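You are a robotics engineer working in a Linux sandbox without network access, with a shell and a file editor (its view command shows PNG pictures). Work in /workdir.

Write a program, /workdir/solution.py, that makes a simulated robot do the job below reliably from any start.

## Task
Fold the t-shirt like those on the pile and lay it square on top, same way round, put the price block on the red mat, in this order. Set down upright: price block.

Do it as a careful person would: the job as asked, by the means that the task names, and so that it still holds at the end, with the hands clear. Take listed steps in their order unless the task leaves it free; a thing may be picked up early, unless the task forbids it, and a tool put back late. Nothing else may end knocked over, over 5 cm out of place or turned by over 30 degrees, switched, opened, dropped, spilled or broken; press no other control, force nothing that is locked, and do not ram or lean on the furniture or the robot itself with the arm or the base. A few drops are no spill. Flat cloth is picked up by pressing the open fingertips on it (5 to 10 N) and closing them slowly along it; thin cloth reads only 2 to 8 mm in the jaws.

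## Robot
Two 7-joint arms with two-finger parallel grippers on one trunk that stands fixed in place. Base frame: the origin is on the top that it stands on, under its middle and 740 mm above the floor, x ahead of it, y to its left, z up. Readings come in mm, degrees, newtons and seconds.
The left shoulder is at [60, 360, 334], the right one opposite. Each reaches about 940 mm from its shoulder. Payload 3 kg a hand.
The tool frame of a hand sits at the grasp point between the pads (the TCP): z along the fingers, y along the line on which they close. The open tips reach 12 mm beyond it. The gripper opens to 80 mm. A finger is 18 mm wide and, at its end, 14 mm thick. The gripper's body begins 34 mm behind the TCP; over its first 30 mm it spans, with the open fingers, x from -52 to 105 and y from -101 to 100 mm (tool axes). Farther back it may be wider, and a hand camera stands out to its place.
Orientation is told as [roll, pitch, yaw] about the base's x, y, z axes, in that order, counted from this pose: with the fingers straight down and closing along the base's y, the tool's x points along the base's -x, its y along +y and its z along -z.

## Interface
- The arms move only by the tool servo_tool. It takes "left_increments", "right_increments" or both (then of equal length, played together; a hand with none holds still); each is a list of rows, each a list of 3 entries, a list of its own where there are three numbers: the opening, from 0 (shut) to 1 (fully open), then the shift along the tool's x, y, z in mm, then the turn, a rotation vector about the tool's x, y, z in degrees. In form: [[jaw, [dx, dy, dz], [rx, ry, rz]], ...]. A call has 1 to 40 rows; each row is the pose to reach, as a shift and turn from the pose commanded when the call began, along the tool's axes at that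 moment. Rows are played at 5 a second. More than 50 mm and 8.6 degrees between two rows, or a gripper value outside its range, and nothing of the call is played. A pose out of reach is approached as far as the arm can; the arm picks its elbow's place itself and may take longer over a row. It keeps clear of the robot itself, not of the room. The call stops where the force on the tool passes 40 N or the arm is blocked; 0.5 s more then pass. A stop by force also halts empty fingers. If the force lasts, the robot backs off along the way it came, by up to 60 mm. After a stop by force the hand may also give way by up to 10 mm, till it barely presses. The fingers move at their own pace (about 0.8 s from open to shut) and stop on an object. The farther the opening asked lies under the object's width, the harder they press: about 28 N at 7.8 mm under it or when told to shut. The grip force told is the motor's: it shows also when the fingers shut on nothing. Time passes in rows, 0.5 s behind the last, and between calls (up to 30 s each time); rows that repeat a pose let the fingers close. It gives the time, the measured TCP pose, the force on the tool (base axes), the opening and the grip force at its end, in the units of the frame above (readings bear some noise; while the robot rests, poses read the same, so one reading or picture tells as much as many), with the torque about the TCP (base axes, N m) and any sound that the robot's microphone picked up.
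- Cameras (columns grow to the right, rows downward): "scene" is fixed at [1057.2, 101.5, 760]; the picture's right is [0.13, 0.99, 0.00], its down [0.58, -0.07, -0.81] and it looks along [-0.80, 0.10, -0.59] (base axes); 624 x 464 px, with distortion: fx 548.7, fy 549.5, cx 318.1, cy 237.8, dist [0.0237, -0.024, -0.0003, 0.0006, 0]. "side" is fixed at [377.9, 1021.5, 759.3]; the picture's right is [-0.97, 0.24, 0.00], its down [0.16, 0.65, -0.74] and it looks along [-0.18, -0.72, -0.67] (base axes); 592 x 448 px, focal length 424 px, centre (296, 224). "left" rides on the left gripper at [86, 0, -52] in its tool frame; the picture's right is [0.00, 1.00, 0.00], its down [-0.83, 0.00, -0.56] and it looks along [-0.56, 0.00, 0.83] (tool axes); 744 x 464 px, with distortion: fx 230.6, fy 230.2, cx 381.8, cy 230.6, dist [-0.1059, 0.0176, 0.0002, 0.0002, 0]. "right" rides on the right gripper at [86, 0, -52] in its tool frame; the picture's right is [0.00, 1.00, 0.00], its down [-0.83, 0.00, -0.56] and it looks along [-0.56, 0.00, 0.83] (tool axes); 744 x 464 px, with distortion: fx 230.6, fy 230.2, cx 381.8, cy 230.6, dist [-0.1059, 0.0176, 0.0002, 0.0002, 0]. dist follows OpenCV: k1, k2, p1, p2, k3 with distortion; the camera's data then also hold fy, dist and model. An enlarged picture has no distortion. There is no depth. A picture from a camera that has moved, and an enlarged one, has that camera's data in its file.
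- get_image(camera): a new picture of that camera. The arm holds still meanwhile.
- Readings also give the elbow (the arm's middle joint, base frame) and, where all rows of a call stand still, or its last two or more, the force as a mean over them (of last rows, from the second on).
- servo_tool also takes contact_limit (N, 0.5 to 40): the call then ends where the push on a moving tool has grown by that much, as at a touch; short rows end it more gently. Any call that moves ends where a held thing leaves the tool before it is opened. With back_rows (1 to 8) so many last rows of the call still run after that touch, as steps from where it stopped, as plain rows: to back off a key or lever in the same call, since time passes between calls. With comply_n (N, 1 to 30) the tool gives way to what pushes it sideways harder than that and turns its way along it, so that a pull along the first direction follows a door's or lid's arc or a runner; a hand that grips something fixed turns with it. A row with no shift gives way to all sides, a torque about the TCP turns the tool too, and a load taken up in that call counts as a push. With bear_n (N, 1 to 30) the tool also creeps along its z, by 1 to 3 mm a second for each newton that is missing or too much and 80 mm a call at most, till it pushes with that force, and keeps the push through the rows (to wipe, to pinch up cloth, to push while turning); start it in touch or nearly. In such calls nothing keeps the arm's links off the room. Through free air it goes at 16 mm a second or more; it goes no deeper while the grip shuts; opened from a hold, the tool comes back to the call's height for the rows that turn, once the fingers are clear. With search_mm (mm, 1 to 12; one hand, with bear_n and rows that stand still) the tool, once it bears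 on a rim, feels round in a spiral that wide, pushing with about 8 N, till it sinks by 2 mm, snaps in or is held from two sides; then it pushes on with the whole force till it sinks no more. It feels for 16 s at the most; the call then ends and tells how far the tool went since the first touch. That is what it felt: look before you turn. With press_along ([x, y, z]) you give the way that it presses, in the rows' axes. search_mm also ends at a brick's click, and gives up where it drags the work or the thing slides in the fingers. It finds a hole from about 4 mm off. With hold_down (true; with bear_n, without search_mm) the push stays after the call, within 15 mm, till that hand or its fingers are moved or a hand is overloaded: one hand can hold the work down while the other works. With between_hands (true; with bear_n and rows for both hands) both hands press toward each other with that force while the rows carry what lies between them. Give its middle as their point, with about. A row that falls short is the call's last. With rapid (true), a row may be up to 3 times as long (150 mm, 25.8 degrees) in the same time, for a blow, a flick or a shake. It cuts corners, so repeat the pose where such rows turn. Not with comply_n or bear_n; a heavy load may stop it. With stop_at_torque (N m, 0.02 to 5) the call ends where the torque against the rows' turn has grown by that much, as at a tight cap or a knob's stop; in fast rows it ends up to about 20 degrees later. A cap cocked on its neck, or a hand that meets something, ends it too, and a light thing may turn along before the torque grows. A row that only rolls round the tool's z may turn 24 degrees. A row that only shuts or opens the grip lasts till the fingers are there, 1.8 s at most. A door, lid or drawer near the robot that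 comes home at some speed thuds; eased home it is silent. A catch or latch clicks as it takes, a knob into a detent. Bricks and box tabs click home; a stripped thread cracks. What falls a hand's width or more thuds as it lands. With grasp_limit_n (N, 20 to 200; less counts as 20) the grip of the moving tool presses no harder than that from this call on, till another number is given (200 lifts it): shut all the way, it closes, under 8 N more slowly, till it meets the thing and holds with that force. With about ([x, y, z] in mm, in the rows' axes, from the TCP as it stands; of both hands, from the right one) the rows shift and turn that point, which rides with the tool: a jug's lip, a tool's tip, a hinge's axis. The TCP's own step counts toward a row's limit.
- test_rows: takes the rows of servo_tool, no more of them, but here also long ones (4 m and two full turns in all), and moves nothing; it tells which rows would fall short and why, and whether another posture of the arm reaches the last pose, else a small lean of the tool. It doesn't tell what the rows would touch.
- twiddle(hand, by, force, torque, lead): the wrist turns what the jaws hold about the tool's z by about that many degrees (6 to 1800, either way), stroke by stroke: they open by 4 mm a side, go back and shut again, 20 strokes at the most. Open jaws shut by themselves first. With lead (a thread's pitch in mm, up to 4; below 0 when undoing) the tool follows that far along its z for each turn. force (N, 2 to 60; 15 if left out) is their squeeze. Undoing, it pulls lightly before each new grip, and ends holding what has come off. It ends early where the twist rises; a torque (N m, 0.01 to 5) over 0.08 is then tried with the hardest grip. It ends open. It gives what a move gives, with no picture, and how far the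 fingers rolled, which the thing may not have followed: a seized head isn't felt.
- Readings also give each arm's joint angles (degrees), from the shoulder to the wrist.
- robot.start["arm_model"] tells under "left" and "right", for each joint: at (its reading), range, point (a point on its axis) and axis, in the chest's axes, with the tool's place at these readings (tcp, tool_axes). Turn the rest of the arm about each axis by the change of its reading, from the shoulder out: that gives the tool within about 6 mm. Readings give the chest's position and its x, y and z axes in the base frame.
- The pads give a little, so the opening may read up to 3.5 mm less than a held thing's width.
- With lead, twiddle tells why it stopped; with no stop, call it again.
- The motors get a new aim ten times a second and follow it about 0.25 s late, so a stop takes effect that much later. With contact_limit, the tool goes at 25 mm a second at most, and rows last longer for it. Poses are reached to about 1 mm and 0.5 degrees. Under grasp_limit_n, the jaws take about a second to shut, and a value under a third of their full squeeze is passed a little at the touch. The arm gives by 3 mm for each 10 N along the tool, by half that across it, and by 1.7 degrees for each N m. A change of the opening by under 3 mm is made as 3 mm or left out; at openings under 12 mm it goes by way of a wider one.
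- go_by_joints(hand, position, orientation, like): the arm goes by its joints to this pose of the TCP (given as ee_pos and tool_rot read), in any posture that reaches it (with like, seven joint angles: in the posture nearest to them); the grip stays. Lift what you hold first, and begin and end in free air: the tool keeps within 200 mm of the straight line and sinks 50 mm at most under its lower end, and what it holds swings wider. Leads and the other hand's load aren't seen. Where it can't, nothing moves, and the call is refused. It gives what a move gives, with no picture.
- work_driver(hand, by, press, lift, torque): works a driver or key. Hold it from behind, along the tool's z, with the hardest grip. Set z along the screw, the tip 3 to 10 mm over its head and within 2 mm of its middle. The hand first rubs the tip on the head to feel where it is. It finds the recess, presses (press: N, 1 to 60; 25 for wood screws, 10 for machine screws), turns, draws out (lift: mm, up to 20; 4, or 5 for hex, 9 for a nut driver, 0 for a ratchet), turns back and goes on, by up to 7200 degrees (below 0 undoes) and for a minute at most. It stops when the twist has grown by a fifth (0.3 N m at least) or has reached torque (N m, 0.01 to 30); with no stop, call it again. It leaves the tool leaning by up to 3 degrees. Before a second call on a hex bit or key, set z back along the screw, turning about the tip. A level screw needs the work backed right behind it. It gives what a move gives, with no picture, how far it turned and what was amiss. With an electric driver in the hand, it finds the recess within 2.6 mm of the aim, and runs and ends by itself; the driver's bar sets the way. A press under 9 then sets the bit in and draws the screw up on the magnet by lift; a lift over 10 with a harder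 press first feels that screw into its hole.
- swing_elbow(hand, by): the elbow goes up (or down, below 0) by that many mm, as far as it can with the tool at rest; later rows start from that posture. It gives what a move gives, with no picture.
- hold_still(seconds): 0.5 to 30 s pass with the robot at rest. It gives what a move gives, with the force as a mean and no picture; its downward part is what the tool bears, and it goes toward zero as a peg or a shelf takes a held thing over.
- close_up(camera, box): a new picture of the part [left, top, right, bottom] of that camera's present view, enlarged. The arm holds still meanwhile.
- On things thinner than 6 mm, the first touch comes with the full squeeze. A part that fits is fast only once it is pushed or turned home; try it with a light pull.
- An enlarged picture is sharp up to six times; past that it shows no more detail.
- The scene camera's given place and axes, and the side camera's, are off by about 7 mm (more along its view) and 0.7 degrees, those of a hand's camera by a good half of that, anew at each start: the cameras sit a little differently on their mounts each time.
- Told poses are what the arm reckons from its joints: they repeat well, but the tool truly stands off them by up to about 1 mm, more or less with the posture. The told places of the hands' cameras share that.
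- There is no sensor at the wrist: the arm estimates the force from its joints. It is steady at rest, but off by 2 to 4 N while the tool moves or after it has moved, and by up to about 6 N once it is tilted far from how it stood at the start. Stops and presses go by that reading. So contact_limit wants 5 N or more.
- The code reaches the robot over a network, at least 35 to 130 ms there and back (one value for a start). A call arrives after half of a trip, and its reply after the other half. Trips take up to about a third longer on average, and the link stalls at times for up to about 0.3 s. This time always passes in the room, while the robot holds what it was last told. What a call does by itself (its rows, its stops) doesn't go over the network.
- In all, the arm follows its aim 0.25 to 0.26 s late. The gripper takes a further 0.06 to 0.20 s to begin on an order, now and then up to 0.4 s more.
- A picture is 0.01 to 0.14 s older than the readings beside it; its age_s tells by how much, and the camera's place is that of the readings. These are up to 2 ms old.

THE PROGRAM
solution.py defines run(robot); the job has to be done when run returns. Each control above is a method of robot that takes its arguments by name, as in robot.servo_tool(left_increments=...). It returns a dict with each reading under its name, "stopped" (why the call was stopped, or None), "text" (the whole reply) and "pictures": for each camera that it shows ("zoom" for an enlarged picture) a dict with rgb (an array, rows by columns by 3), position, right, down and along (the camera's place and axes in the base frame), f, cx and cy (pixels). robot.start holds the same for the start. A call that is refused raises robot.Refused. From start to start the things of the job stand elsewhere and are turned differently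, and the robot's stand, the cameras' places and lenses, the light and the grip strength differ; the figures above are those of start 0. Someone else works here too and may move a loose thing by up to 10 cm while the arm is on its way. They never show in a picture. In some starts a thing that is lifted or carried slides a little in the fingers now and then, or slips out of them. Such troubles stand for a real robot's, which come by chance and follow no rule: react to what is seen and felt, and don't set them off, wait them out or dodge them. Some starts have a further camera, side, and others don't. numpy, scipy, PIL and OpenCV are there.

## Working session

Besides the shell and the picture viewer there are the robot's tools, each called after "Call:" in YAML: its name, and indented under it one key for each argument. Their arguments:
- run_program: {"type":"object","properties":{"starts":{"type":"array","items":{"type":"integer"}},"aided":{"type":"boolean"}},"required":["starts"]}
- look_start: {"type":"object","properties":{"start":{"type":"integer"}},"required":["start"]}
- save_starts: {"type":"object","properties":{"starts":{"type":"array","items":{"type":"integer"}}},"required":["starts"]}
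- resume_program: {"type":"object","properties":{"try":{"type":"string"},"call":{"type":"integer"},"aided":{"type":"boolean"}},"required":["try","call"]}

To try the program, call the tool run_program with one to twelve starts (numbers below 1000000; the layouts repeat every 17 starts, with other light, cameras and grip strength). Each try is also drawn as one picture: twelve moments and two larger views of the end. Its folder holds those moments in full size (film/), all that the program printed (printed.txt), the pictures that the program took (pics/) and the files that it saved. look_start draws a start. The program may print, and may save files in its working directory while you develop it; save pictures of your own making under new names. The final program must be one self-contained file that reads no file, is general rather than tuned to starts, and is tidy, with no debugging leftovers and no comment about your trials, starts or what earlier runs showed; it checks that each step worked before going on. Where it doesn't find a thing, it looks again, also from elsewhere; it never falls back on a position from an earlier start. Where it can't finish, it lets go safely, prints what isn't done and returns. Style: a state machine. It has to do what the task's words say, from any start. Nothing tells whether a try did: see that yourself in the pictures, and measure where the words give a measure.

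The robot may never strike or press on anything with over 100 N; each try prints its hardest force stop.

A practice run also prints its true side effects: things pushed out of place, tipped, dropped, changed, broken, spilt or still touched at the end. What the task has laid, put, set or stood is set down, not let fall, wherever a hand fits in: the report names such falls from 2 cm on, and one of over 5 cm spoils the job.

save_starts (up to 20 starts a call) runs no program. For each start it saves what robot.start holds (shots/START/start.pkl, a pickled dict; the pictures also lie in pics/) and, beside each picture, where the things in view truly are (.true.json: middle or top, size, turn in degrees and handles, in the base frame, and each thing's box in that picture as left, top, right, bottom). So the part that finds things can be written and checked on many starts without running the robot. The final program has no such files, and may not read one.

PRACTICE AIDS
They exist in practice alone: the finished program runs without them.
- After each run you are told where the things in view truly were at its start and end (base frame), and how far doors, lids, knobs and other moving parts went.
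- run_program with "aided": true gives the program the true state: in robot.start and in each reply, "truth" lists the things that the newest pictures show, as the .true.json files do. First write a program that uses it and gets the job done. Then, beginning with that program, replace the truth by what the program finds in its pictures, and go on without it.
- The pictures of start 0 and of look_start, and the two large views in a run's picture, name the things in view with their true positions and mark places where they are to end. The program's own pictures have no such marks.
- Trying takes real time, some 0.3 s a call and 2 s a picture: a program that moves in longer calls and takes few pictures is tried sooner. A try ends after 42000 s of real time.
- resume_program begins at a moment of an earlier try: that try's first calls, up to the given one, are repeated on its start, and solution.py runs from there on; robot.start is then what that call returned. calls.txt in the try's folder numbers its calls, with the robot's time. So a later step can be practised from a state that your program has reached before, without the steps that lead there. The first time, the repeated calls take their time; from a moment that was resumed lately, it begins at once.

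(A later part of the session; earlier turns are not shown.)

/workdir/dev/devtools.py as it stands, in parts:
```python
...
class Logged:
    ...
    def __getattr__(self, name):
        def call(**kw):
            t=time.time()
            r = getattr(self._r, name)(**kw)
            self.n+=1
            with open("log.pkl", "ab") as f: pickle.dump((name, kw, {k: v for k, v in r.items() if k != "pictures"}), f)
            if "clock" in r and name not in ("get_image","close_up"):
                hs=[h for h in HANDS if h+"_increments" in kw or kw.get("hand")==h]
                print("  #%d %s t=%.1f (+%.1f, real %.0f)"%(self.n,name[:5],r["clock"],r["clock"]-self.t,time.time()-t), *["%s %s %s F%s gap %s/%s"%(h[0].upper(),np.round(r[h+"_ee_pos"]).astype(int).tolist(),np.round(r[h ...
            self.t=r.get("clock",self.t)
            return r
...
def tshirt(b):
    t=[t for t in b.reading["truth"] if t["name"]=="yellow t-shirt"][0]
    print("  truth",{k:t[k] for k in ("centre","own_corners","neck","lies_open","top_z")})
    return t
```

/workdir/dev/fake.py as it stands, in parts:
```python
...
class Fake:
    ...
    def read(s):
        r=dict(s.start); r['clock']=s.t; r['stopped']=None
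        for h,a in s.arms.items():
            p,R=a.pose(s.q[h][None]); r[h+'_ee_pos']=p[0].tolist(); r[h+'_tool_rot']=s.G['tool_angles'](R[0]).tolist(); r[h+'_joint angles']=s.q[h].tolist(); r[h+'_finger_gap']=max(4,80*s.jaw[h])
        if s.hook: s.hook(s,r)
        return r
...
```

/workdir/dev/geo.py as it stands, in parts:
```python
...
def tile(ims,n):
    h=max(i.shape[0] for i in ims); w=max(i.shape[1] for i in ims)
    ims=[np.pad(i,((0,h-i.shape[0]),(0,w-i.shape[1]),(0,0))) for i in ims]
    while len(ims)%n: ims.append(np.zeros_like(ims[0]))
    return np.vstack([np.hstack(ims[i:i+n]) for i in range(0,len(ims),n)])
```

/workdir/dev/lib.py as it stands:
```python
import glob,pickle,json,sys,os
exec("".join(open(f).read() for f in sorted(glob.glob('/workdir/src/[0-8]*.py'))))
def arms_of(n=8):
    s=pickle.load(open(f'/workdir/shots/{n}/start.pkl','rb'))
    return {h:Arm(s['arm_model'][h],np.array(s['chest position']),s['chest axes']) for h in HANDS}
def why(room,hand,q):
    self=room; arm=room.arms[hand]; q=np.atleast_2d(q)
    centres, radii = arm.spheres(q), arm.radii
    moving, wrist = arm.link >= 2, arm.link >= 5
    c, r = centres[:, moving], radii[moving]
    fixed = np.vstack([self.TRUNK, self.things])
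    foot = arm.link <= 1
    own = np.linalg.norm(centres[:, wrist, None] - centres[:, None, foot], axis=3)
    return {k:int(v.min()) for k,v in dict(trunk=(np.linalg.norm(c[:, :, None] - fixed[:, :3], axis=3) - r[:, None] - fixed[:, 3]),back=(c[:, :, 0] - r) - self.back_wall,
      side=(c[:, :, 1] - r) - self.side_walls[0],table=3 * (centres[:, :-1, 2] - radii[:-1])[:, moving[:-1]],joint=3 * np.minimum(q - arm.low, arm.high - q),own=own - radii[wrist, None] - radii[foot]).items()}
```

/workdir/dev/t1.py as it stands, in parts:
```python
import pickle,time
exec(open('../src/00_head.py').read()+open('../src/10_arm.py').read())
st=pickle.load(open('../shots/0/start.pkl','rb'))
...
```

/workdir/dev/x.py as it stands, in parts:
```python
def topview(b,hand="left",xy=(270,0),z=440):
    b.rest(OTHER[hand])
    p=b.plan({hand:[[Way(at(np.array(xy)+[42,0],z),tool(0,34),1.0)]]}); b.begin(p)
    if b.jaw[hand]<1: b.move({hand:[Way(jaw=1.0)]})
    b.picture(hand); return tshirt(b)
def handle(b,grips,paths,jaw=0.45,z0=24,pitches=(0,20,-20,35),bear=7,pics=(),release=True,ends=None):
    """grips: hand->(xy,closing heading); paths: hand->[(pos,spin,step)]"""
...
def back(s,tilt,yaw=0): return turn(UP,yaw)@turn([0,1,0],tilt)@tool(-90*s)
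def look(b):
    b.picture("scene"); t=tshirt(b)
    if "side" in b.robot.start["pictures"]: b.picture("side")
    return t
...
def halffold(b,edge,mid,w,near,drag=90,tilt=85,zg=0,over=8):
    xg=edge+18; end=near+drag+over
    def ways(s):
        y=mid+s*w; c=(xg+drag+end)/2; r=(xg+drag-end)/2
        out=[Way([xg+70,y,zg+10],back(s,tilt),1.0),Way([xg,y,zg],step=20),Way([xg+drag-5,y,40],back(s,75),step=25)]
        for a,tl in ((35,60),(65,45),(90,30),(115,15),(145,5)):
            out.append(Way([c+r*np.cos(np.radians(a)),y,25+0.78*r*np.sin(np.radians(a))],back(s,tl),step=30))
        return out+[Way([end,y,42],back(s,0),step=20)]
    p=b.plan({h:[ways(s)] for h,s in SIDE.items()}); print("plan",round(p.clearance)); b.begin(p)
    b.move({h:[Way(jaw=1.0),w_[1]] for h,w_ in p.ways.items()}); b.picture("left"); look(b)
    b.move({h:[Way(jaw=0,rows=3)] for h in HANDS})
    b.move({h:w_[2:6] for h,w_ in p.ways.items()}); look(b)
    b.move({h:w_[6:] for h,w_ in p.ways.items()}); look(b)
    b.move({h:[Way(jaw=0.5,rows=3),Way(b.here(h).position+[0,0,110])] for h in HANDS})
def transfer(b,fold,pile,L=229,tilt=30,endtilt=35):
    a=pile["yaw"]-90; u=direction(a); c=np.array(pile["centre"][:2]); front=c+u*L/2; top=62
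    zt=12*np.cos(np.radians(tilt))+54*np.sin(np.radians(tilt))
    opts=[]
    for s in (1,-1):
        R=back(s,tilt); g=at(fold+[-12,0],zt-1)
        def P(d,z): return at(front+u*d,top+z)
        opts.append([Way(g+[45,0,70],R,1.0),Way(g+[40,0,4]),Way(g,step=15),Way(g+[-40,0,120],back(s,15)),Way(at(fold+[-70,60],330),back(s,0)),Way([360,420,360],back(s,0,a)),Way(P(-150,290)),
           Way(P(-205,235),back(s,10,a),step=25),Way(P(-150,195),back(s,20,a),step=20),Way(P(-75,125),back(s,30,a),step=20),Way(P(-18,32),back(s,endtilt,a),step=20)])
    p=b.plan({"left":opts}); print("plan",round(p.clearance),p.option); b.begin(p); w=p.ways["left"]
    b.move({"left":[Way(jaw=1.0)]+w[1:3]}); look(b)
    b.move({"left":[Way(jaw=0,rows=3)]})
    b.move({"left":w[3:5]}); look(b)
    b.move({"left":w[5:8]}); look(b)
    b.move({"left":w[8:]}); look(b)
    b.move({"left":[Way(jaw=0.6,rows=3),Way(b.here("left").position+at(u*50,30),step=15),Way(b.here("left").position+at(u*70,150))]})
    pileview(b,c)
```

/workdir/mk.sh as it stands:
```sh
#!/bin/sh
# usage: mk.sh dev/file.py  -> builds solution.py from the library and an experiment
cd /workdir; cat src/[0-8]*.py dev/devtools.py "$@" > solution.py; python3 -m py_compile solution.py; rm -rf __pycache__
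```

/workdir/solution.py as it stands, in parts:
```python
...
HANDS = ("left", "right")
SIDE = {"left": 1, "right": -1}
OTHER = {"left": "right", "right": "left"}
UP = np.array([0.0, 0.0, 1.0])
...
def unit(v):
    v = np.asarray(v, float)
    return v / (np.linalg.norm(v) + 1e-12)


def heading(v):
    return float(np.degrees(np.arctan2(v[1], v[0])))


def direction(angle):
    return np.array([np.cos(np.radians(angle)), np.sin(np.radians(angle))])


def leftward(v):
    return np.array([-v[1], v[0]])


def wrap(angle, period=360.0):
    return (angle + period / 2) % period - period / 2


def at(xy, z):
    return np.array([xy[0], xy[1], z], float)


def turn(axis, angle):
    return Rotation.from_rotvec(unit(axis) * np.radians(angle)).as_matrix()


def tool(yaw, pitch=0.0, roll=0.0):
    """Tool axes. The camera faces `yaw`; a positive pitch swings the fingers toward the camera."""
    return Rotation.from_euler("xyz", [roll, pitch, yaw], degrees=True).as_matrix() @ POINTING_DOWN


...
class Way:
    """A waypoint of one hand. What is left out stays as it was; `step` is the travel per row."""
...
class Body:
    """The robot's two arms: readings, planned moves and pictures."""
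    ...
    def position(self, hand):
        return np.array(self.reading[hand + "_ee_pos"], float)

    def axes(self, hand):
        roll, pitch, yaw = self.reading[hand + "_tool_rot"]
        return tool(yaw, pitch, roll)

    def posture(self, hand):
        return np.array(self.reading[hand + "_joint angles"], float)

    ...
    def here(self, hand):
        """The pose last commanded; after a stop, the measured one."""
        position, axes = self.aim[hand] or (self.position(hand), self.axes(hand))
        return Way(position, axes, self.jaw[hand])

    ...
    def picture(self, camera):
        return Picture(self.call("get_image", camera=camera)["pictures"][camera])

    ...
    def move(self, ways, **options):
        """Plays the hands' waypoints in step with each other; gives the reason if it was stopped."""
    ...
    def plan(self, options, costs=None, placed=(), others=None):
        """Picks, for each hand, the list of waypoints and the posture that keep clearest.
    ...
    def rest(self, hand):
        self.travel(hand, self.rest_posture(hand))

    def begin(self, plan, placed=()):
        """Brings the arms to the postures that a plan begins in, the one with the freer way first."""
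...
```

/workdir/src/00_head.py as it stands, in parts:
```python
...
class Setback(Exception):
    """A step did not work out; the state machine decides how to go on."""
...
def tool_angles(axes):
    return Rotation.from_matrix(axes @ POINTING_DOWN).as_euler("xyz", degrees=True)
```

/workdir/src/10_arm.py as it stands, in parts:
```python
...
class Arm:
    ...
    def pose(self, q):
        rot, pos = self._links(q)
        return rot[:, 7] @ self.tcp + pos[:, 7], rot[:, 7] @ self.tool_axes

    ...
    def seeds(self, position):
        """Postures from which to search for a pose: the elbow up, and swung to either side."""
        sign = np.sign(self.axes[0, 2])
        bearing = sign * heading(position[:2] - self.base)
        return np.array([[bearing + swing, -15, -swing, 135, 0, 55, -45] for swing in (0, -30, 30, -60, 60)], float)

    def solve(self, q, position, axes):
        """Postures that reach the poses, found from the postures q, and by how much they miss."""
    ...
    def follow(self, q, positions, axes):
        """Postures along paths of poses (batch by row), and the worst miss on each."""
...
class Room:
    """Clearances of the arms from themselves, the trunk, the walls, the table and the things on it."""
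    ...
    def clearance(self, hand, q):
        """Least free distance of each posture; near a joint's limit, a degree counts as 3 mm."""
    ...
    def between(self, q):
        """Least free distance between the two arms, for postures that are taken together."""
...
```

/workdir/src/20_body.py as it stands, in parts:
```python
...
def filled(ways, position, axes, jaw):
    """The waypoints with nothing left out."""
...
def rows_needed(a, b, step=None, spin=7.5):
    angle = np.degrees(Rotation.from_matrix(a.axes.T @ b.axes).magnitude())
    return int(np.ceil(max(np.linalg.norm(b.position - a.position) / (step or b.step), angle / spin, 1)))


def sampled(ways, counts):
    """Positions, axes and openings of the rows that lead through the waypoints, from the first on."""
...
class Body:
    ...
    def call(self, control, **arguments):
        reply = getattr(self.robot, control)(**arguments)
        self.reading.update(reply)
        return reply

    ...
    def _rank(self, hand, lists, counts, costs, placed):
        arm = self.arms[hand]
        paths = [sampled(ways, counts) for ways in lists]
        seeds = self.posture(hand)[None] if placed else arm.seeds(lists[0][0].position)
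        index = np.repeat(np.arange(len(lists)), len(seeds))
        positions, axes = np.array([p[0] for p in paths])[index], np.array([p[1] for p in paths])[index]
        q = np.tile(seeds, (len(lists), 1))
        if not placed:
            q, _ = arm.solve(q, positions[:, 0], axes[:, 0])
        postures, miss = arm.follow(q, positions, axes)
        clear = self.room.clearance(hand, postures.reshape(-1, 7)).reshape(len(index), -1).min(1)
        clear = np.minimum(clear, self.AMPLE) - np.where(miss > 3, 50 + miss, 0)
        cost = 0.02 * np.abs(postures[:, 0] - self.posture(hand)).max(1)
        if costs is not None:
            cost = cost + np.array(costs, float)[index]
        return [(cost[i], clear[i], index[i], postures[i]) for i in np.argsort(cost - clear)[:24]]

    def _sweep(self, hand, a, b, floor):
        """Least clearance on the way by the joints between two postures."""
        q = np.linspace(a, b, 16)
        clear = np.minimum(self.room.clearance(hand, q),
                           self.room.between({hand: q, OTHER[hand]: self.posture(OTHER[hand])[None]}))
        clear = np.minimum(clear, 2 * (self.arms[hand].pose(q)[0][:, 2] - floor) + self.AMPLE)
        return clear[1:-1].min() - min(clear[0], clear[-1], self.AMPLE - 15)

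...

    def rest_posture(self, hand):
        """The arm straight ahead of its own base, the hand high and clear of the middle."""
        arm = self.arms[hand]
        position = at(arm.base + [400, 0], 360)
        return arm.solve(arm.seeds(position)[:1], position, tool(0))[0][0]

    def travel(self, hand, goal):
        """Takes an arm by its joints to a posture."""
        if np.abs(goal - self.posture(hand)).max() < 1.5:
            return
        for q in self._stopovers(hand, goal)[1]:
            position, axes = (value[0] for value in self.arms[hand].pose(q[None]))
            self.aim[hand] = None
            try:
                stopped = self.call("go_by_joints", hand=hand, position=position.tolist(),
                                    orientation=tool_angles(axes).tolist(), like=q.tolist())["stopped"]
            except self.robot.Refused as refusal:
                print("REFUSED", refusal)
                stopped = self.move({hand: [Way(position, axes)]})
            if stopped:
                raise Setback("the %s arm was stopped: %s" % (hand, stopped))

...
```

```bash
cd /workdir && cat >> dev/x.py <<'E'
def spin_to(b,holder,tip,want):
    p=b.position(holder); d=wrap(want-heading(tip-p))
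    arm=b.arms[holder]; q=b.posture(holder)[6]; s=np.sign(arm.axes[6]@UP)
    opts=[x for x in (d,d-360,d+360) if arm.low[6]+8<q+s*x<arm.high[6]-8] or [np.clip(q+s*d,arm.low[6]+8,arm.high[6]-8)*s-q*s]
    d=min(opts,key=abs); print("spin",round(d))
    R=b.axes(holder); n=int(abs(d)//20)+1
    b.move({holder:[Way(axes=turn(UP,d*(i+1)/n)@R) for i in range(n)]+[Way(rows=4)]})
def air(b,holder,idx,inward=0,up=12):
    g=OTHER[holder]; s=SIDE[holder]
    b.picture(holder); t=look(b); tip=np.array(t["own_corners"][idx])
    spin_to(b,holder,tip,-90*s)
    p=b.plan({g:[[Way([360,-260*s,260],tool(90*s,-75),1.0)]]}); b.begin(p)
    b.picture(g); t=look(b); tip=np.array(t["own_corners"][idx])
    a=heading(b.position(holder)-tip)
    a=90*s+np.clip(wrap(a-90*s),-30,30)
    goal=tip+at(direction(a)*inward,up)
    R=tool(a,-80)
    b.move({g:[Way(goal-90*R[:,2],R,0.8),Way(goal,step=25)]}); b.picture(g)
    b.move({g:[Way(jaw=0,rows=3)]})
    return g,a
def spread(b,edge,w=190):
    b.rest("right"); b.rest("left"); b.picture("scene"); b.picture("right")
    t=topview(b); b.rest("left"); c=np.array(t["own_corners"][3])[:2]; out=unit(c-np.array(t["centre"])[:2]); c=c+8*out
    hang=np.array([360,-90,690.])
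    opts=[[Way(at(c,100),tool(heading(out)+d),0.5),Way(at(c,15)),Way(at(c,200)),Way(hang)] for d in (0,180,45,-45,135,-135)]
    p=b.plan({"right":opts},{"right":[0,0,10,10,10,10]}); print("pick",p.clearance,p.option); b.begin(p)
    b.move({"right":[Way(at(c,30),jaw=0.5),Way(at(c,14.5),step=8)]})
    b.move({"right":[Way(jaw=0,rows=3)]})
    b.move({"right":p.ways["right"][2:]+[Way(rows=3)]})
    g,a=air(b,"right",2)
    b.move({"right":[Way([edge-40,-w,440]),Way()],"left":[Way([edge-40,w,440],tool(a)),Way()]}); look(b)
    opts={h:[[Way([edge-5,s*w,340]),Way([edge-80,s*w,265],step=30),Way([edge-170,s*w,170],step=30),Way([edge-240,s*(w-15),50],turn([0,1,0],tl)@b.axes(h),step=30)] for tl in (0,15,30)] for h,s in SIDE.items()}
    p=b.plan(opts,{h:[0,3,6] for h in HANDS},placed=HANDS); print("lay",p.clearance,p.option)
    b.move(p.ways)
    b.move({h:[Way(jaw=0.6,rows=2),Way(b.here(h).position+[60,0,150])] for h in HANDS})
    return topview(b)
def hemlay(b,t,edge,off=24,low=True,hx=None):
    c=np.array(t["own_corners"])[:2,:2]; c=c[np.argsort(-c[:,1])]
    u=unit(c[0]-c[1]); n=leftward(u)
    if n@(np.array(t["centre"][:2])-c[0])<0: n=-n
    g={"left":c[0]-22*u+off*n,"right":c[1]+22*u+off*n}; w=136; hx=hx or edge-372+off
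    opts={}; costs={}
    for h,s in SIDE.items():
        yaw=-90*s+wrap(heading(u)-90); opts[h]=[]; costs[h]=[]
        for tl in (0,15,25,32):
          for pi in (0,10):
            R=back(s,0); y=s*w
            ws=[Way(at(g[h],84),tool(yaw),0.4),Way(at(g[h],16)),Way([edge-70,(y+g[h][1])/2,180]),Way([edge-90,y,330],R),Way([edge-40,y,470]),Way([edge+70,y,450])]
            ws+=[Way([edge+60,y,250]),Way([edge+10,y,90]),Way([edge-150,y,70],step=35)] if low else [Way([edge+50,y,370]),Way([edge-80,y,300]),Way([edge-220,y,190],step=35)]
            ws+=[Way([hx,y,22+0.4*tl],turn([0,1,0],tl)@tool(-90*s,pi),step=30)]
            opts[h].append(ws); costs[h].append(0.3*tl+0.3*pi)
    p=b.plan(opts,costs); print("hem",p.clearance,p.option); b.begin(p)
    b.move({h:[Way(at(g[h],44),jaw=0.4),Way(at(g[h],22),step=20)] for h in HANDS})
    b.move({h:[Way(rows=4)] for h in HANDS},bear_n=7)
    b.move({h:[Way(jaw=0.2),Way(jaw=0),Way(jaw=0)] for h in HANDS},bear_n=7)
    b.move({h:w_[2:6] for h,w_ in p.ways.items()}); look(b)
    b.move({h:w_[6:] for h,w_ in p.ways.items()})
    b.move({h:[Way(jaw=0.5,rows=3),Way(b.here(h).position+[30,0,120])] for h in HANDS})
    return topview(b)
def sidefold(b,s,t,half=95):
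    c=np.array(t["own_corners"])[:2,:2]; c=c[np.argsort(-c[:,1])]; neck=np.array(t["neck"][:2]); m=c.mean(0)
    v=leftward(unit(c[1]-c[0])); v=unit(v+unit(neck-m)); u=leftward(v)*s; own="left" if s>0 else "right"
    def run_(): pass
    pts={OTHER[own]:(32,135),own:(305,160)}
    return m,v
def fold_side(b,s,m,v,half=95):
    u=leftward(v)*s; own="left" if s>0 else "right"
    pts={OTHER[own]:(35,135),own:(310,162)}
    g={h:(m+a*v+d*u,heading(u)) for h,(a,d) in pts.items()}; paths={}
    for h,(a,d) in pts.items():
        r=d-half+4
        paths[h]=[(at(m+a*v+u*(half-4+r*np.cos(k)),18+0.85*r*np.sin(k)+(8 if i==5 else 0)),0,20) for i,k in enumerate(np.radians([30,60,90,120,150,180]))]
    handle(b,g,paths,jaw=0.4,z0=22,pitches=(0,-15,15),ends=(0,-15,15))
E
cat > dev/e9.py <<'E'
def run(robot):
    robot=Logged(robot); b=Body(robot)
    if robot.start["clock"]>1:
        b.room.front_edge=488; b.rest("left")
        halffold(b,488,-17,74,115,drag=40,over=45,tilt=66,zg=8)
        t=topview(b)
        c=np.array(t["corners"]); fold=np.array([np.sort(c[:,0])[-2:].mean(),t["centre"][1]]); print(c,fold)
        return
    robot.quiet=True
    key=int(round(tshirt(b)["centre"][0]*1000+tshirt(b)["centre"][1]))
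    edge,off,low={232913:(430,24,True),216910:(480,24,True),183939:(430,12,True),247948:(480,12,False),241034:(430,24,False),146008:(430,12,False)}.get(key,(430,24,True)); print("variant",edge,off,low)
    b.room.front_edge=edge
    t=spread(b,edge)
    t=hemlay(b,t,edge,off,low)
    m,v=sidefold(b,1,t)
    fold_side(b,1,m,v); fold_side(b,-1,m,v)
    topview(b)
E
python3 - <<'E'
s=open('dev/x.py').read()
s=s.replace("Way([xg+70,y,zg+10],back(s,tilt),1.0)","Way([xg+35,y,zg+25],back(s,tilt),1.0)").replace("Way([xg+drag-5,y,40],back(s,75),step=25)","Way([xg+drag-5,y,50],back(s,58),step=25)").replace("((35,60),(65,45),","((35,50),(65,40),")
open('dev/x.py','w').write(s)
s=open('dev/devtools.py').read()
s=s.replace('''                print("  #%d''','''                if not self.quiet or r["stopped"] or any(r[h+"_finger_gap"]<15 for h in hs) and any(row[0]==0 for h in hs for row in kw.get(h+"_increments",[])[-1:]) and len(kw.get(hs[0]+"_increments",[]))<4: print("  #%d''')
s=s.replace('''    print("  truth",{k:t[k] for k in ("centre","own_corners","neck","lies_open","top_z")})''','''    print("  truth",*[np.array(t[k]).astype(int).tolist() for k in ("own_corners","neck","top_z")],t["lies_open"])''')
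open('dev/devtools.py','w').write(s)
E
./mk.sh dev/x.py dev/e9.py && cat > dev/fake9.py <<'E'
from fake import *
G={}; exec(open('/workdir/solution.py').read(),G); os.chdir('/tmp')
n=int(sys.argv[1]); edge=int(sys.argv[2]); st={'k':0,'was':False}
def hook(s,r):
    t=dict(r['truth'][0]); r['truth']=[t]
    both=all(j==0 for j in s.jaw.values())
    if st['was'] and not both: st['k']+=1
    st['was']=both
    if s.jaw['right']==0 and st['k']==0:
        p=np.array(r['right_ee_pos']); t['own_corners']=[(p+[0,70,-d]).tolist() for d in (290,430,420,0)]
    elif st['k']==1: t['own_corners']=[[edge-30,170,0],[edge-50,-140,0],[200,0,0],[200,0,0]]; t['centre']=[280,0,0]
    elif st['k']>=2: t['own_corners']=[[edge-372,157,0],[edge-372,-157,0],[400,0,0],[400,0,0]]; t['neck']=[edge+20,0,0]; t['corners']=[[400,70,0],[400,-100,0],[190,0,0],[190,0,0]]
f=Fake(G,n,hook)
if len(sys.argv)>3: f.start['clock']=5; f.start['truth'][0]['corners']=[[400,70,0],[400,-100,0],[190,0,0],[190,0,0]]
G['run'](f)
E
cd dev; for a in "0 430" "10 480" "2 430" "8 480 r"; do echo == $a; python3 fake9.py $a | grep -v -e truth -e '#' | cut -c1-200; done
```

```text
== 0 430
variant 430 24 True
pick 30.91565774177147 {'right': np.int64(0)}
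spin 0
lay -103.43916080075049 {'left': np.int64(1), 'right': np.int64(2)}
     !! miss left 44.72662553028479
     !! miss right 53.28449620775193
     !! clearance {'left': -6, 'right': 0, 'between': 169}
     !! miss right 10.12769242559642
     !! clearance {'left': 0, 'right': 7, 'between': 169}
hem 2.908515263000112 {'left': np.int64(0), 'right': np.int64(0)}
     !! clearance {'left': 2, 'right': 3, 'between': 114}
     !! miss left 135.23941632537185
     !! miss right 22.195694695868205
     !! clearance {'left': 0, 'right': 1, 'between': 7}
     !! clearance {'right': 1, 'between': -7}
     !! clearance {'left': 0, 'between': 167}
plan 14 {'right': [[0.0, 0.0, 180.0], [0.0, -15.0, 180.0]], 'left': [[0.0, 0.0, 0.0], [0.0, 0.0, 0.0]]}
     !! clearance {'right': 75, 'between': -55}
     !! clearance {'right': 49, 'between': -20}
plan 14 {'left': [[0.0, 0.0, -180.0], [0.0, -15.0, -180.0]], 'right': [[0.0, 0.0, -180.0], [0.0, 0.0, -180.0]]}
     !! clearance {'left': 75, 'between': -56}
     !! clearance {'left': 49, 'between': -55}
== 10 480
variant 480 24 True
pick 35.0 {'right': np.int64(2)}
spin 0
lay -49.79293445915015 {'left': np.int64(1), 'right': np.int64(2)}
     !! clearance {'left': 5, 'right': 6, 'between': 190}
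     !! clearance {'left': 8, 'right': 35, 'between': 189}
hem 12.587135047706994 {'left': np.int64(0), 'right': np.int64(0)}
     !! miss left 106.15852506873952
     !! miss right 11.417118060494774
     !! clearance {'left': 0, 'right': 3, 'between': 18}
     !! clearance {'right': 3, 'between': 15}
     !! clearance {'left': 0, 'between': 167}
plan 35 {'right': [[0.0, 0.0, 180.0], [0.0, 0.0, 180.0]], 'left': [[0.0, 0.0, 0.0], [0.0, 0.0, 0.0]]}
     !! clearance {'right': 75, 'between': -78}
     !! clearance {'right': 80, 'between': -12}
plan 35 {'left': [[0.0, 0.0, -180.0], [0.0, 0.0, -180.0]], 'right': [[0.0, 0.0, -180.0], [0.0, 0.0, -180.0]]}
     !! clearance {'left': 75, 'between': -27}
== 2 430
variant 430 12 False
pick 23.119100617626387 {'right': np.int64(0)}
spin 0
lay -112.45384421052725 {'left': np.int64(1), 'right': np.int64(2)}
     !! miss left 45.06421237644603
     !! miss right 62.44017871797103
     !! clearance {'left': -6, 'right': 0, 'between': 184}
     !! clearance {'left': 0, 'right': 14, 'between': 184}
hem -91.79342314866906 {'left': np.int64(7), 'right': np.int64(7)}
     !! miss left 40.68058983568169
     !! miss right 41.238149230893946
     !! clearance {'left': 0, 'right': 0, 'between': 59}
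     !! miss right 95.294178246665
     !! clearance {'left': 6, 'right': -10, 'between': 59}
     !! clearance {'right': -10, 'between': 124}
     !! clearance {'right': -6, 'between': 128}
     !! clearance {'left': 8, 'between': 168}
plan 14 {'right': [[0.0, 0.0, 180.0], [0.0, -15.0, 180.0]], 'left': [[0.0, 0.0, 0.0], [0.0, 0.0, 0.0]]}
     !! clearance {'right': 75, 'between': -56}
     !! clearance {'right': 49, 'between': -55}
plan 14 {'left': [[0.0, 0.0, -180.0], [0.0, -15.0, -180.0]], 'right': [[0.0, 0.0, -180.0], [0.0, 0.0, -180.0]]}
     !! clearance {'left': 75, 'between': -56}
     !! clearance {'left': 49, 'between': -55}
== 8 480 r
plan 10
     !! clearance {'right': -102, 'between': 208}
     !! clearance {'left': -102, 'between': 24}
     !! clearance {'left': -102, 'right': -102, 'between': 24}
     !! clearance {'left': -102, 'right': -102, 'between': 24}
     !! clearance {'left': -102, 'right': -102, 'between': 24}
     !! miss left 18.377672941697256
     !! clearance {'left': 20, 'right': 2, 'between': 23}
     !! clearance {'right': 2, 'between': 24}
[[ 400   70    0]
 [ 400 -100    0]
 [ 190    0    0]
 [ 190    0    0]] [400.   0.]
```

```bash
cd /workdir && python3 - <<'E'
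s=open('src/20_body.py').read()
a=s.index("    def _sweep(self"); b=s.index("    def rest_posture")
s=s[:a]+'''    def _sweep(self, hand, a, b, other, floor):
        """By how much the way by the joints between two postures is tighter than its ends."""
        q = np.linspace(a, b, 16)
        clear = np.minimum(self.room.clearance(hand, q), self.room.between({hand: q, OTHER[hand]: other[None]}))
        clear = np.minimum(clear, 2 * (self.arms[hand].pose(q)[0][:, 2] - floor) + self.AMPLE)
        return clear.min() - np.clip(min(clear[0], clear[-1]), 0, self.AMPLE - 15)

    def _route(self, hand, now, goal, other):
        """The postures that lead from one to another with the most room, and the margin that they leave."""
        arm = self.arms[hand]
        if np.abs(goal - now).max() < 1.5:
            return 0.0, []
        ends = arm.pose(np.array([now, goal]))[0]
        floor = min(ends[:, 2].min(), 130)
        best = (self._sweep(hand, now, goal, other, floor), [goal])
        if best[0] > -6:
            return best
        lifted = [arm.solve(q[None].copy(), at(p + 60 * unit(at(p[:2] - arm.base, 0)), max(p[2] + 100, 280)),
                            arm.pose(q[None])[1])[0][0] for q, p in zip((now, goal), ends)]
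        rest = self.rest_posture(hand)
        for stops in ([lifted[0]], [lifted[1]], lifted, [rest], [lifted[0], rest, lifted[1]]):
            chain = [now] + stops + [goal]
            margin = min(self._sweep(hand, a, b, other, floor) for a, b in zip(chain, chain[1:]))
            if margin > best[0]:
                best = (margin, stops + [goal])
            if margin > -6:
                break
        return best

'''+s[b:]
a=s.index("    def travel(self"); 
s=s[:a]+'''    def travel(self, goals):
        """Takes arms by their joints to postures, one at a time, in an order that leaves them room."""
        goals = {h: goals.get(h) for h in HANDS}
        orders = [[(a, goals[a]), (b, goals[b])] for a, b in (HANDS, HANDS[::-1])]
        orders += [[(b, self.rest_posture(b))] + order for order, b in zip(orders, HANDS[::-1])]
        orders += [[(a, self.rest_posture(a))] + order for order, a in zip(orders[2:], HANDS)]
        best = None
        for order in orders:
            postures, margin, legs = {h: self.posture(h) for h in HANDS}, 0.0, []
            for hand, goal in order:
                if goal is not None and (goals[hand] is not None or self.jaw[hand] > 0):
                    room, stops = self._route(hand, postures[hand], goal, postures[OTHER[hand]])
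                    postures[hand], margin, legs = goal, min(margin, room), legs + [(hand, q) for q in stops]
            if best is None or margin > best[0]:
                best = (margin, legs)
            if margin > -6:
                break
        for hand, q in best[1]:
            position, axes = (value[0] for value in self.arms[hand].pose(q[None]))
            self.aim[hand] = None
            try:
                stopped = self.call("go_by_joints", hand=hand, position=position.tolist(),
                                    orientation=tool_angles(axes).tolist(), like=q.tolist())["stopped"]
            except self.robot.Refused as refusal:
                print("REFUSED", refusal)
                stopped = self.move({hand: [Way(position, axes)]})
            if stopped:
                raise Setback("the %s arm was stopped: %s" % (hand, stopped))

    def rest(self, *hands):
        self.travel({hand: self.rest_posture(hand) for hand in hands})

    def begin(self, plan):
        self.travel(plan.posture)
'''
s=s.replace('''        clear = np.minimum(clear, self.AMPLE) - np.where(miss > 3, 50 + miss, 0)
''','''        jerk = np.abs(np.diff(postures, axis=1)).max((1, 2), initial=0.0)
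        clear = np.minimum(clear, self.AMPLE) - np.where(miss > 3, 50 + miss, 0) - 2 * np.maximum(jerk - 18, 0)
''')
open('src/20_body.py','w').write(s)
s=open('src/10_arm.py').read()
s=s.replace('''        return np.array([[bearing + swing, -15, -swing, 135, 0, 55, -45] for swing in (0, -30, 30, -60, 60)], float)''',
'''        return np.array([[bearing + swing, -15, -swing, 135, wrist, 55, -45] for swing, wrist in
                         ((0, 0), (-30, 0), (30, 0), (-60, 0), (60, 0), (-30, 70), (30, -70))], float)''')
open('src/10_arm.py','w').write(s)
s=open('dev/fake9.py').read()
s=s.replace("f=Fake(G,n,hook)","f=Fake(G,n,hook); f.room.front_edge=edge")
open('dev/fake9.py','w').write(s)
s=open('dev/x.py').read()
s=s.replace("Way([edge-240,s*(w-15),50],turn([0,1,0],tl)@b.axes(h),step=30)] for tl in (0,15,30)]","Way([edge-230,s*155,60],turn([0,1,0],tl)@b.axes(h),step=30)] for tl in (0,20,35)]")
s=s.replace("for tl in (0,15,25,32):\n          for pi in (0,10):","for tl in (15,25,32):\n          for pi in (0,12):")
s=s.replace('''ws+=[Way([edge+60,y,250]),Way([edge+10,y,90]),Way([edge-150,y,70],step=35)] if low else [Way([edge+50,y,370]),Way([edge-80,y,300]),Way([edge-220,y,190],step=35)]''',
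'''T=turn([0,1,0],tl)@tool(-90*s,pi)
            ws+=[Way([edge+60,y,250]),Way([edge+10,y,90]),Way([edge-100,y,70],T,step=35)] if low else [Way([edge+50,y,370]),Way([edge-80,y,300],T),Way([edge-220,y,190],step=35)]''')
open('dev/x.py','w').write(s)
E
./mk.sh dev/x.py dev/e9.py; cd dev; for a in "0 430" "10 480" "2 430" "8 488 r"; do echo == $a; python3 fake9.py $a | grep -v -e truth -e '#' | cut -c1-200; done
```

```text
== 0 430
variant 430 24 True
pick 30.91565774177147 {'right': np.int64(0)}
spin 0
lay -144.06187506971625 {'left': np.int64(0), 'right': np.int64(0)}
     !! miss left 46.28892186080817
     !! miss right 90.72556562558859
     !! clearance {'left': -22, 'right': 0, 'between': 114}
     !! miss left 71.15124663483492
     !! clearance {'left': -28, 'right': 0, 'between': 75}
     !! clearance {'left': -28, 'between': 167}
hem 5.7540093237658425 {'left': np.int64(0), 'right': np.int64(0)}
     !! clearance {'left': 5, 'right': 6, 'between': 89}
     !! miss left 66.86190249651831
     !! miss right 70.08573408964108
     !! clearance {'left': 0, 'right': 0, 'between': 51}
     !! clearance {'right': 0, 'between': 63}
     !! clearance {'left': 0, 'between': 166}
plan 14 {'right': [[0.0, 0.0, 180.0], [0.0, -15.0, 180.0]], 'left': [[0.0, 0.0, 0.0], [0.0, 0.0, 0.0]]}
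plan 14 {'left': [[0.0, 0.0, -180.0], [0.0, -15.0, -180.0]], 'right': [[0.0, 0.0, -180.0], [0.0, 0.0, -180.0]]}
== 10 480
variant 480 24 True
pick 35.0 {'right': np.int64(2)}
spin 0
lay -14.16828420340751 {'left': np.int64(1), 'right': np.int64(2)}
     !! clearance {'left': 10, 'right': 6, 'between': 150}
hem 13.297322834894175 {'left': np.int64(0), 'right': np.int64(0)}
     !! miss left 56.40383676245058
     !! miss right 56.62592433791697
     !! clearance {'left': 0, 'right': 0, 'between': 81}
     !! clearance {'right': 0, 'between': 106}
     !! clearance {'left': 0, 'between': 167}
plan 35 {'right': [[0.0, 0.0, 180.0], [0.0, 0.0, 180.0]], 'left': [[0.0, 0.0, 0.0], [0.0, 0.0, 0.0]]}
plan 35 {'left': [[0.0, 0.0, -180.0], [0.0, 0.0, -180.0]], 'right': [[0.0, 0.0, -180.0], [0.0, 0.0, -180.0]]}
== 2 430
variant 430 12 False
pick 23.119100617626387 {'right': np.int64(0)}
spin 0
lay -112.45384421052725 {'left': np.int64(1), 'right': np.int64(1)}
     !! miss left 30.123107399915003
     !! miss right 62.44017871797103
     !! clearance {'left': -22, 'right': 0, 'between': 167}
     !! clearance {'left': 9, 'right': 7, 'between': 167}
hem 16.713958598087515 {'left': np.int64(5), 'right': np.int64(5)}
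     !! clearance {'left': 10, 'right': 10, 'between': 70}
plan 14 {'right': [[0.0, 0.0, 180.0], [0.0, -15.0, 180.0]], 'left': [[0.0, 0.0, 0.0], [0.0, 0.0, 0.0]]}
plan 14 {'left': [[0.0, 0.0, -180.0], [0.0, -15.0, -180.0]], 'right': [[0.0, 0.0, -180.0], [0.0, 0.0, -180.0]]}
== 8 488 r
plan 2
     !! clearance {'left': 72, 'right': 85, 'between': 5}
     !! clearance {'left': 90, 'right': 99, 'between': 5}
     !! clearance {'left': 97, 'right': 105, 'between': 3}
     !! clearance {'left': 17, 'right': 2, 'between': 24}
     !! clearance {'right': 2, 'between': 24}
[[ 400   70    0]
 [ 400 -100    0]
 [ 190    0    0]
 [ 190    0    0]] [400.   0.]
```

```bash
cd /workdir/dev; python3 - <<'E'
from lib import *
A=arms_of(); R=Room(A); R.front_edge=430
def back(s,tilt,yaw=0): return turn(UP,yaw)@turn([0,1,0],tilt)@tool(-90*s)
edge=430; s=1; y=136; a=A['left']
for tl in (15,30):
  T=back(1,tl)
  ws=filled([Way([380,150,84],tool(-90),0.4),Way([380,150,16]),Way([edge-70,y,180]),Way([edge-90,y,330]),Way([edge-40,y,470]),Way([edge+70,y,450]),Way([edge+60,y,250]),Way([edge+10,y,90]),Way([edge-100,y,70],T),Way([82,y,28])],None,None,None)
  for step in (50,20):
    cnt=[rows_needed(p,q,step,step*0.3) for p,q in zip(ws,ws[1:])]; P,X,_=sampled(ws,cnt)
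    q0=a.seeds(P[0]); q0,_=a.solve(q0,P[0],X[0]); Q,m=a.follow(q0,np.tile(P,(7,1,1)),np.tile(X,(7,1,1,1)))
    for i in range(7): print(tl,step,i,np.round(q0[i]).astype(int),np.round(Q[i,-1]).astype(int),round(m[i]),round(R.clearance('left',Q[i]).min()),round(np.abs(np.diff(Q[i],axis=0)).max()))
E
```

```text
15 50 0 [ 33  13   0 158   0   9 -57] [ 52  11  38 170  86   8 -86] 0 6 17
15 50 1 [ 15  14  14 157 -19  10 -43] [ 15  20  65 174  44  -4 -54] 37 0 15
15 50 2 [ 52  14 -14 157  19  10 -71] [ 90   9   2 170  89  15 -87] 0 8 15
15 50 3 [  0  15  25 156 -34  12 -32] [ 10  17  59 174  10  -4 -31] 71 0 29
15 50 4 [ 66  15 -25 156  34  12 -81] [111   9 -17 170  90  18 -87] 2 9 29
15 50 5 [ 16  14  13 157 -18  10 -43] [ 16  20  65 174  47  -4 -57] 31 0 14
15 50 6 [ 51  14 -13 157  18  10 -70] [ 88   9   4 170  89  14 -87] 0 8 15
15 20 0 [ 33   9   0 158   0  12 -57] [ 52  11  38 170  86   8 -86] 0 5 8
15 20 1 [  7  11  22 158 -18  13 -44] [ 15  20  65 174  45  -4 -56] 35 0 9
15 20 2 [ 60  11 -22 158  18  13 -70] [ 89   9   4 170  89  14 -87] 0 8 9
15 20 3 [ -7  12  34 157 -29  14 -36] [ 11  18  61 174  16  -4 -35] 67 0 15
15 20 4 [ 74  12 -34 157  29  14 -77] [106   9 -13 170  90  17 -87] 0 9 15
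15 20 5 [  3  11  26 158 -21  13 -42] [ 14  19  64 174  36  -4 -49] 47 0 10
15 20 6 [ 64  11 -26 158  21  13 -72] [ 94   9  -1 170  89  15 -87] 0 8 10
30 50 0 [ 33  13   0 158   0   9 -57] [ 45  10  31 170  70  25 -84] 0 12 13
30 50 1 [ 15  14  14 157 -19  10 -43] [  3  21  63 174  44  12 -67] 0 1 15
30 50 2 [ 52  14 -14 157  19  10 -71] [ 82   9  -4 169  75  31 -87] 0 14 15
30 50 3 [  0  15  25 156 -34  12 -32] [ -6  26  62 174  11   8 -45] 23 0 29
30 50 4 [ 66  15 -25 156  34  12 -81] [101  10 -22 169  78  34 -88] 2 15 29
30 50 5 [ 16  14  13 157 -18  10 -43] [  5  21  63 173  47  13 -69] 0 2 14
30 50 6 [ 51  14 -13 157  18  10 -70] [ 80   9  -2 169  75  31 -87] 0 14 15
30 20 0 [ 33   9   0 158   0  12 -57] [ 45  10  30 170  70  25 -84] 0 12 6
30 20 1 [  7  11  22 158 -18  13 -44] [  4  21  63 173  45  12 -68] 0 2 9
30 20 2 [ 60  11 -22 158  18  13 -70] [ 80   9  -3 169  75  31 -87] 0 14 9
30 20 3 [ -7  12  34 157 -29  14 -36] [ -5  26  63 174  16   9 -48] 21 0 15
30 20 4 [ 74  12 -34 157  29  14 -77] [ 96  10 -18 169  77  33 -88] 0 15 15
30 20 5 [  3  11  26 158 -21  13 -42] [  0  23  64 174  36  11 -62] 4 0 10
30 20 6 [ 64  11 -26 158  21  13 -72] [ 85   9  -7 169  76  31 -87] 0 14 10
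```

```bash
cd /workdir && python3 - <<'E'
s=open('dev/x.py').read()
s=s.replace("""Way([edge-170,s*w,170],step=30),Way([edge-230,s*155,60],turn([0,1,0],tl)@b.axes(h),step=30)] for tl in (0,20,35)]""",
"""Way([edge-140,s*165,170],turn([0,1,0],tl)@b.axes(h),step=30),Way([edge-190,s*145,55],step=30),Way(jaw=0.6,rows=2),Way([edge-120,s*145,170])] for tl in (0,20,35)]""")
s=s.replace("""    b.move({h:[Way(jaw=0.6,rows=2),Way(b.here(h).position+[60,0,150])] for h in HANDS})
""","")
s=s.replace("""ws+=[Way([hx,y,22+0.4*tl],turn([0,1,0],tl)@tool(-90*s,pi),step=30)]""","""ws+=[Way([hx,y,22+0.4*tl],T,step=30),Way(jaw=0.5,rows=3),Way([hx+15,y,60],turn([0,1,0],40)@tool(-90*s,pi)),Way([hx+140,y,130])]""")
s=s.replace("""    b.move({h:[Way(jaw=0.5,rows=3),Way(b.here(h).position+[30,0,120])] for h in HANDS})
""","")
s=s.replace("for tl in (15,25,32):","for tl in (25,32):")
s=s.replace("""return out+[Way([end,y,42],back(s,0),step=20)]""","""return out+[Way([end,y,45],back(s,12),step=20),Way(jaw=0.5,rows=3),Way([end+10,y,85],back(s,25)),Way([end+80,y,160])]""").replace("(115,15),(145,5)","(115,20),(145,15)")
s=s.replace("""    b.move({h:[Way(jaw=0.5,rows=3),Way(b.here(h).position+[0,0,110])] for h in HANDS})
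def transfer""","def transfer")
open('dev/x.py','w').write(s)
E
./mk.sh dev/x.py dev/e9.py; cd dev; for a in "0 430" "10 480" "2 430" "8 488 r"; do echo == $a; python3 fake9.py $a | grep -v -e truth -e '#' | cut -c1-200; done
```

```text
== 0 430
variant 430 24 True
pick 30.91565774177147 {'right': np.int64(0)}
spin 0
lay 19.89249589319502 {'left': np.int64(1), 'right': np.int64(2)}
hem 19.52078316123692 {'left': np.int64(3), 'right': np.int64(3)}
plan 14 {'right': [[0.0, 0.0, 180.0], [0.0, -15.0, 180.0]], 'left': [[0.0, 0.0, 0.0], [0.0, 0.0, 0.0]]}
plan 14 {'left': [[0.0, 0.0, -180.0], [0.0, -15.0, -180.0]], 'right': [[0.0, 0.0, -180.0], [0.0, 0.0, -180.0]]}
== 10 480
variant 480 24 True
pick 35.0 {'right': np.int64(2)}
spin 0
lay 35.0 {'left': np.int64(1), 'right': np.int64(1)}
hem 28.70245375599987 {'left': np.int64(3), 'right': np.int64(3)}
plan 35 {'right': [[0.0, 0.0, 180.0], [0.0, 0.0, 180.0]], 'left': [[0.0, 0.0, 0.0], [0.0, 0.0, 0.0]]}
plan 35 {'left': [[0.0, 0.0, -180.0], [0.0, 0.0, -180.0]], 'right': [[0.0, 0.0, -180.0], [0.0, 0.0, -180.0]]}
== 2 430
variant 430 12 False
pick 23.119100617626387 {'right': np.int64(0)}
spin 0
lay 19.75474984068228 {'left': np.int64(1), 'right': np.int64(1)}
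hem 16.713958598087515 {'left': np.int64(3), 'right': np.int64(3)}
plan 14 {'right': [[0.0, 0.0, 180.0], [0.0, -15.0, 180.0]], 'left': [[0.0, 0.0, 0.0], [0.0, 0.0, 0.0]]}
plan 14 {'left': [[0.0, 0.0, -180.0], [0.0, -15.0, -180.0]], 'right': [[0.0, 0.0, -180.0], [0.0, 0.0, -180.0]]}
== 8 488 r
plan 18
[[ 400   70    0]
 [ 400 -100    0]
 [ 190    0    0]
 [ 190    0    0]] [400.   0.]
```

Call:
resume_program:
  try: "009_start8"
  call: 77
  aided: true

```text
start 8: the program ran to its end; ended at 176 s after 16 calls; force stops 0; side effects: none; picture: runs/010_start8/film.png
truly, at the start (base frame, mm): yellow t-shirt middle [254.0, -52.0, 26.0], its own corners (two of the hem, then the upper outer ends) [[236.0, -47.0, 1.0], [276.0, -101.0, 1.0], [302.0, -134.0, 5.0], [180.0, 14.0, 1.0]], the middle of its top edge [268.0, -166.0, 1.0], 24% lying open; price block middle [396.0, 600.0, 18.0], turned 73.0 degrees; red mat top [397.0, 465.0, 3.0], turned 90.0 degrees; folded yellow t-shirt middle [212.0, 546.0, 52.0], turned 87.0 degrees; folded yellow t-shirt middle [208.0, 555.0, 31.0], turned 88.0 degrees; folded yellow t-shirt middle [203.0, 551.0, 10.0], turned 85.0 degrees
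truly, at the end (base frame, mm): yellow t-shirt middle [267.0, -33.0, 18.0], its own corners (two of the hem, then the upper outer ends) [[399.0, -98.0, 2.0], [169.0, -107.0, 36.0], [250.0, -40.0, 16.0], [244.0, 20.0, 10.0]], the middle of its top edge [137.0, -35.0, 4.0], 28% lying open; price block middle [396.0, 600.0, 18.0], turned 73.0 degrees; red mat top [397.0, 465.0, 3.0], turned 90.0 degrees
  #1 go_by t=147.8 (+4.0, real 3) L [460, 360, 360] [0, 0, 0] F[2, 1, 2] gap 80.0/0.1 
plan 18
  #2 go_by t=151.6 (+3.8, real 3) L [541, 57, 33] [-66, 0, -90] F[-1, 0, 1] gap 80.0/0.0 
REFUSED it found no way there; nothing moved
  #3 servo t=156.5 (+4.9, real 3) R [541, -90, 34] [66, 0, 90] F[-2, 0, 4] gap 80.0/0.2 
  #4 servo t=157.9 (+1.4, real 1) L [506, 57, 8] [-66, 0, -90] F[-2, 1, 2] gap 80.0/0.1 R [506, -89, 9] [66, 0, 90] F[-2, -2, 3] gap 80.0/0.0 
  truth [[480, 142, 2], [488, -117, 6], [222, -32, 16], [216, 29, 10]] [111, -26, 5] 40 0.48
  #7 servo t=160.4 (+2.5, real 16) L [506, 57, 8] [-66, 0, -90] F[-2, 1, 2] gap 0.0/25.8 R [506, -89, 9] [66, 0, 90] F[-2, -1, 5] gap 4.1/33.1 
  #8 servo t=163.2 (+2.8, real 22) L [373, 57, 160] [-30, 0, -90] F[-1, 1, 2] gap 0.0/25.2 R [373, -90, 161] [30, 0, 90] F[-1, -1, 2] gap 4.1/33.0 
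  truth [[502, -25, -13], [368, -116, 155], [253, -40, 16], [245, 20, 10]] [139, -37, 3] 169 0.36
  #10 servo t=168.1 (+4.9, real 39) L [281, 57, 161] [-25, 0, -90] F[0, 2, 1] gap 40.0/0.1 R [281, -90, 162] [25, 0, 90] F[-1, 1, 2] gap 40.0/0.2 
  truth [[399, -98, 2], [169, -107, 36], [250, -40, 16], [244, 20, 10]] [137, -35, 4] 63 0.28
  #12 go_by t=172.0 (+3.9, real 3) R [460, -361, 360] [0, 0, 0] F[1, 1, 0] gap 40.0/0.1 
  #13 go_by t=175.2 (+3.2, real 2) L [312, 0, 440] [0, 34, 0] F[1, 1, 0] gap 40.0/0.0 
  #14 servo t=176.3 (+1.1, real 1) L [312, 0, 440] [0, 34, 0] F[1, 1, 0] gap 80.0/0.0 
  truth [[399, -98, 2], [169, -107, 36], [250, -40, 16], [244, 20, 10]] [137, -35, 4] 63 0.28
[[399. -98.   2.]
 [354.  43.  21.]
 [151.  57.  17.]
 [143. -98.  23.]] [376.5 -33. ]
```

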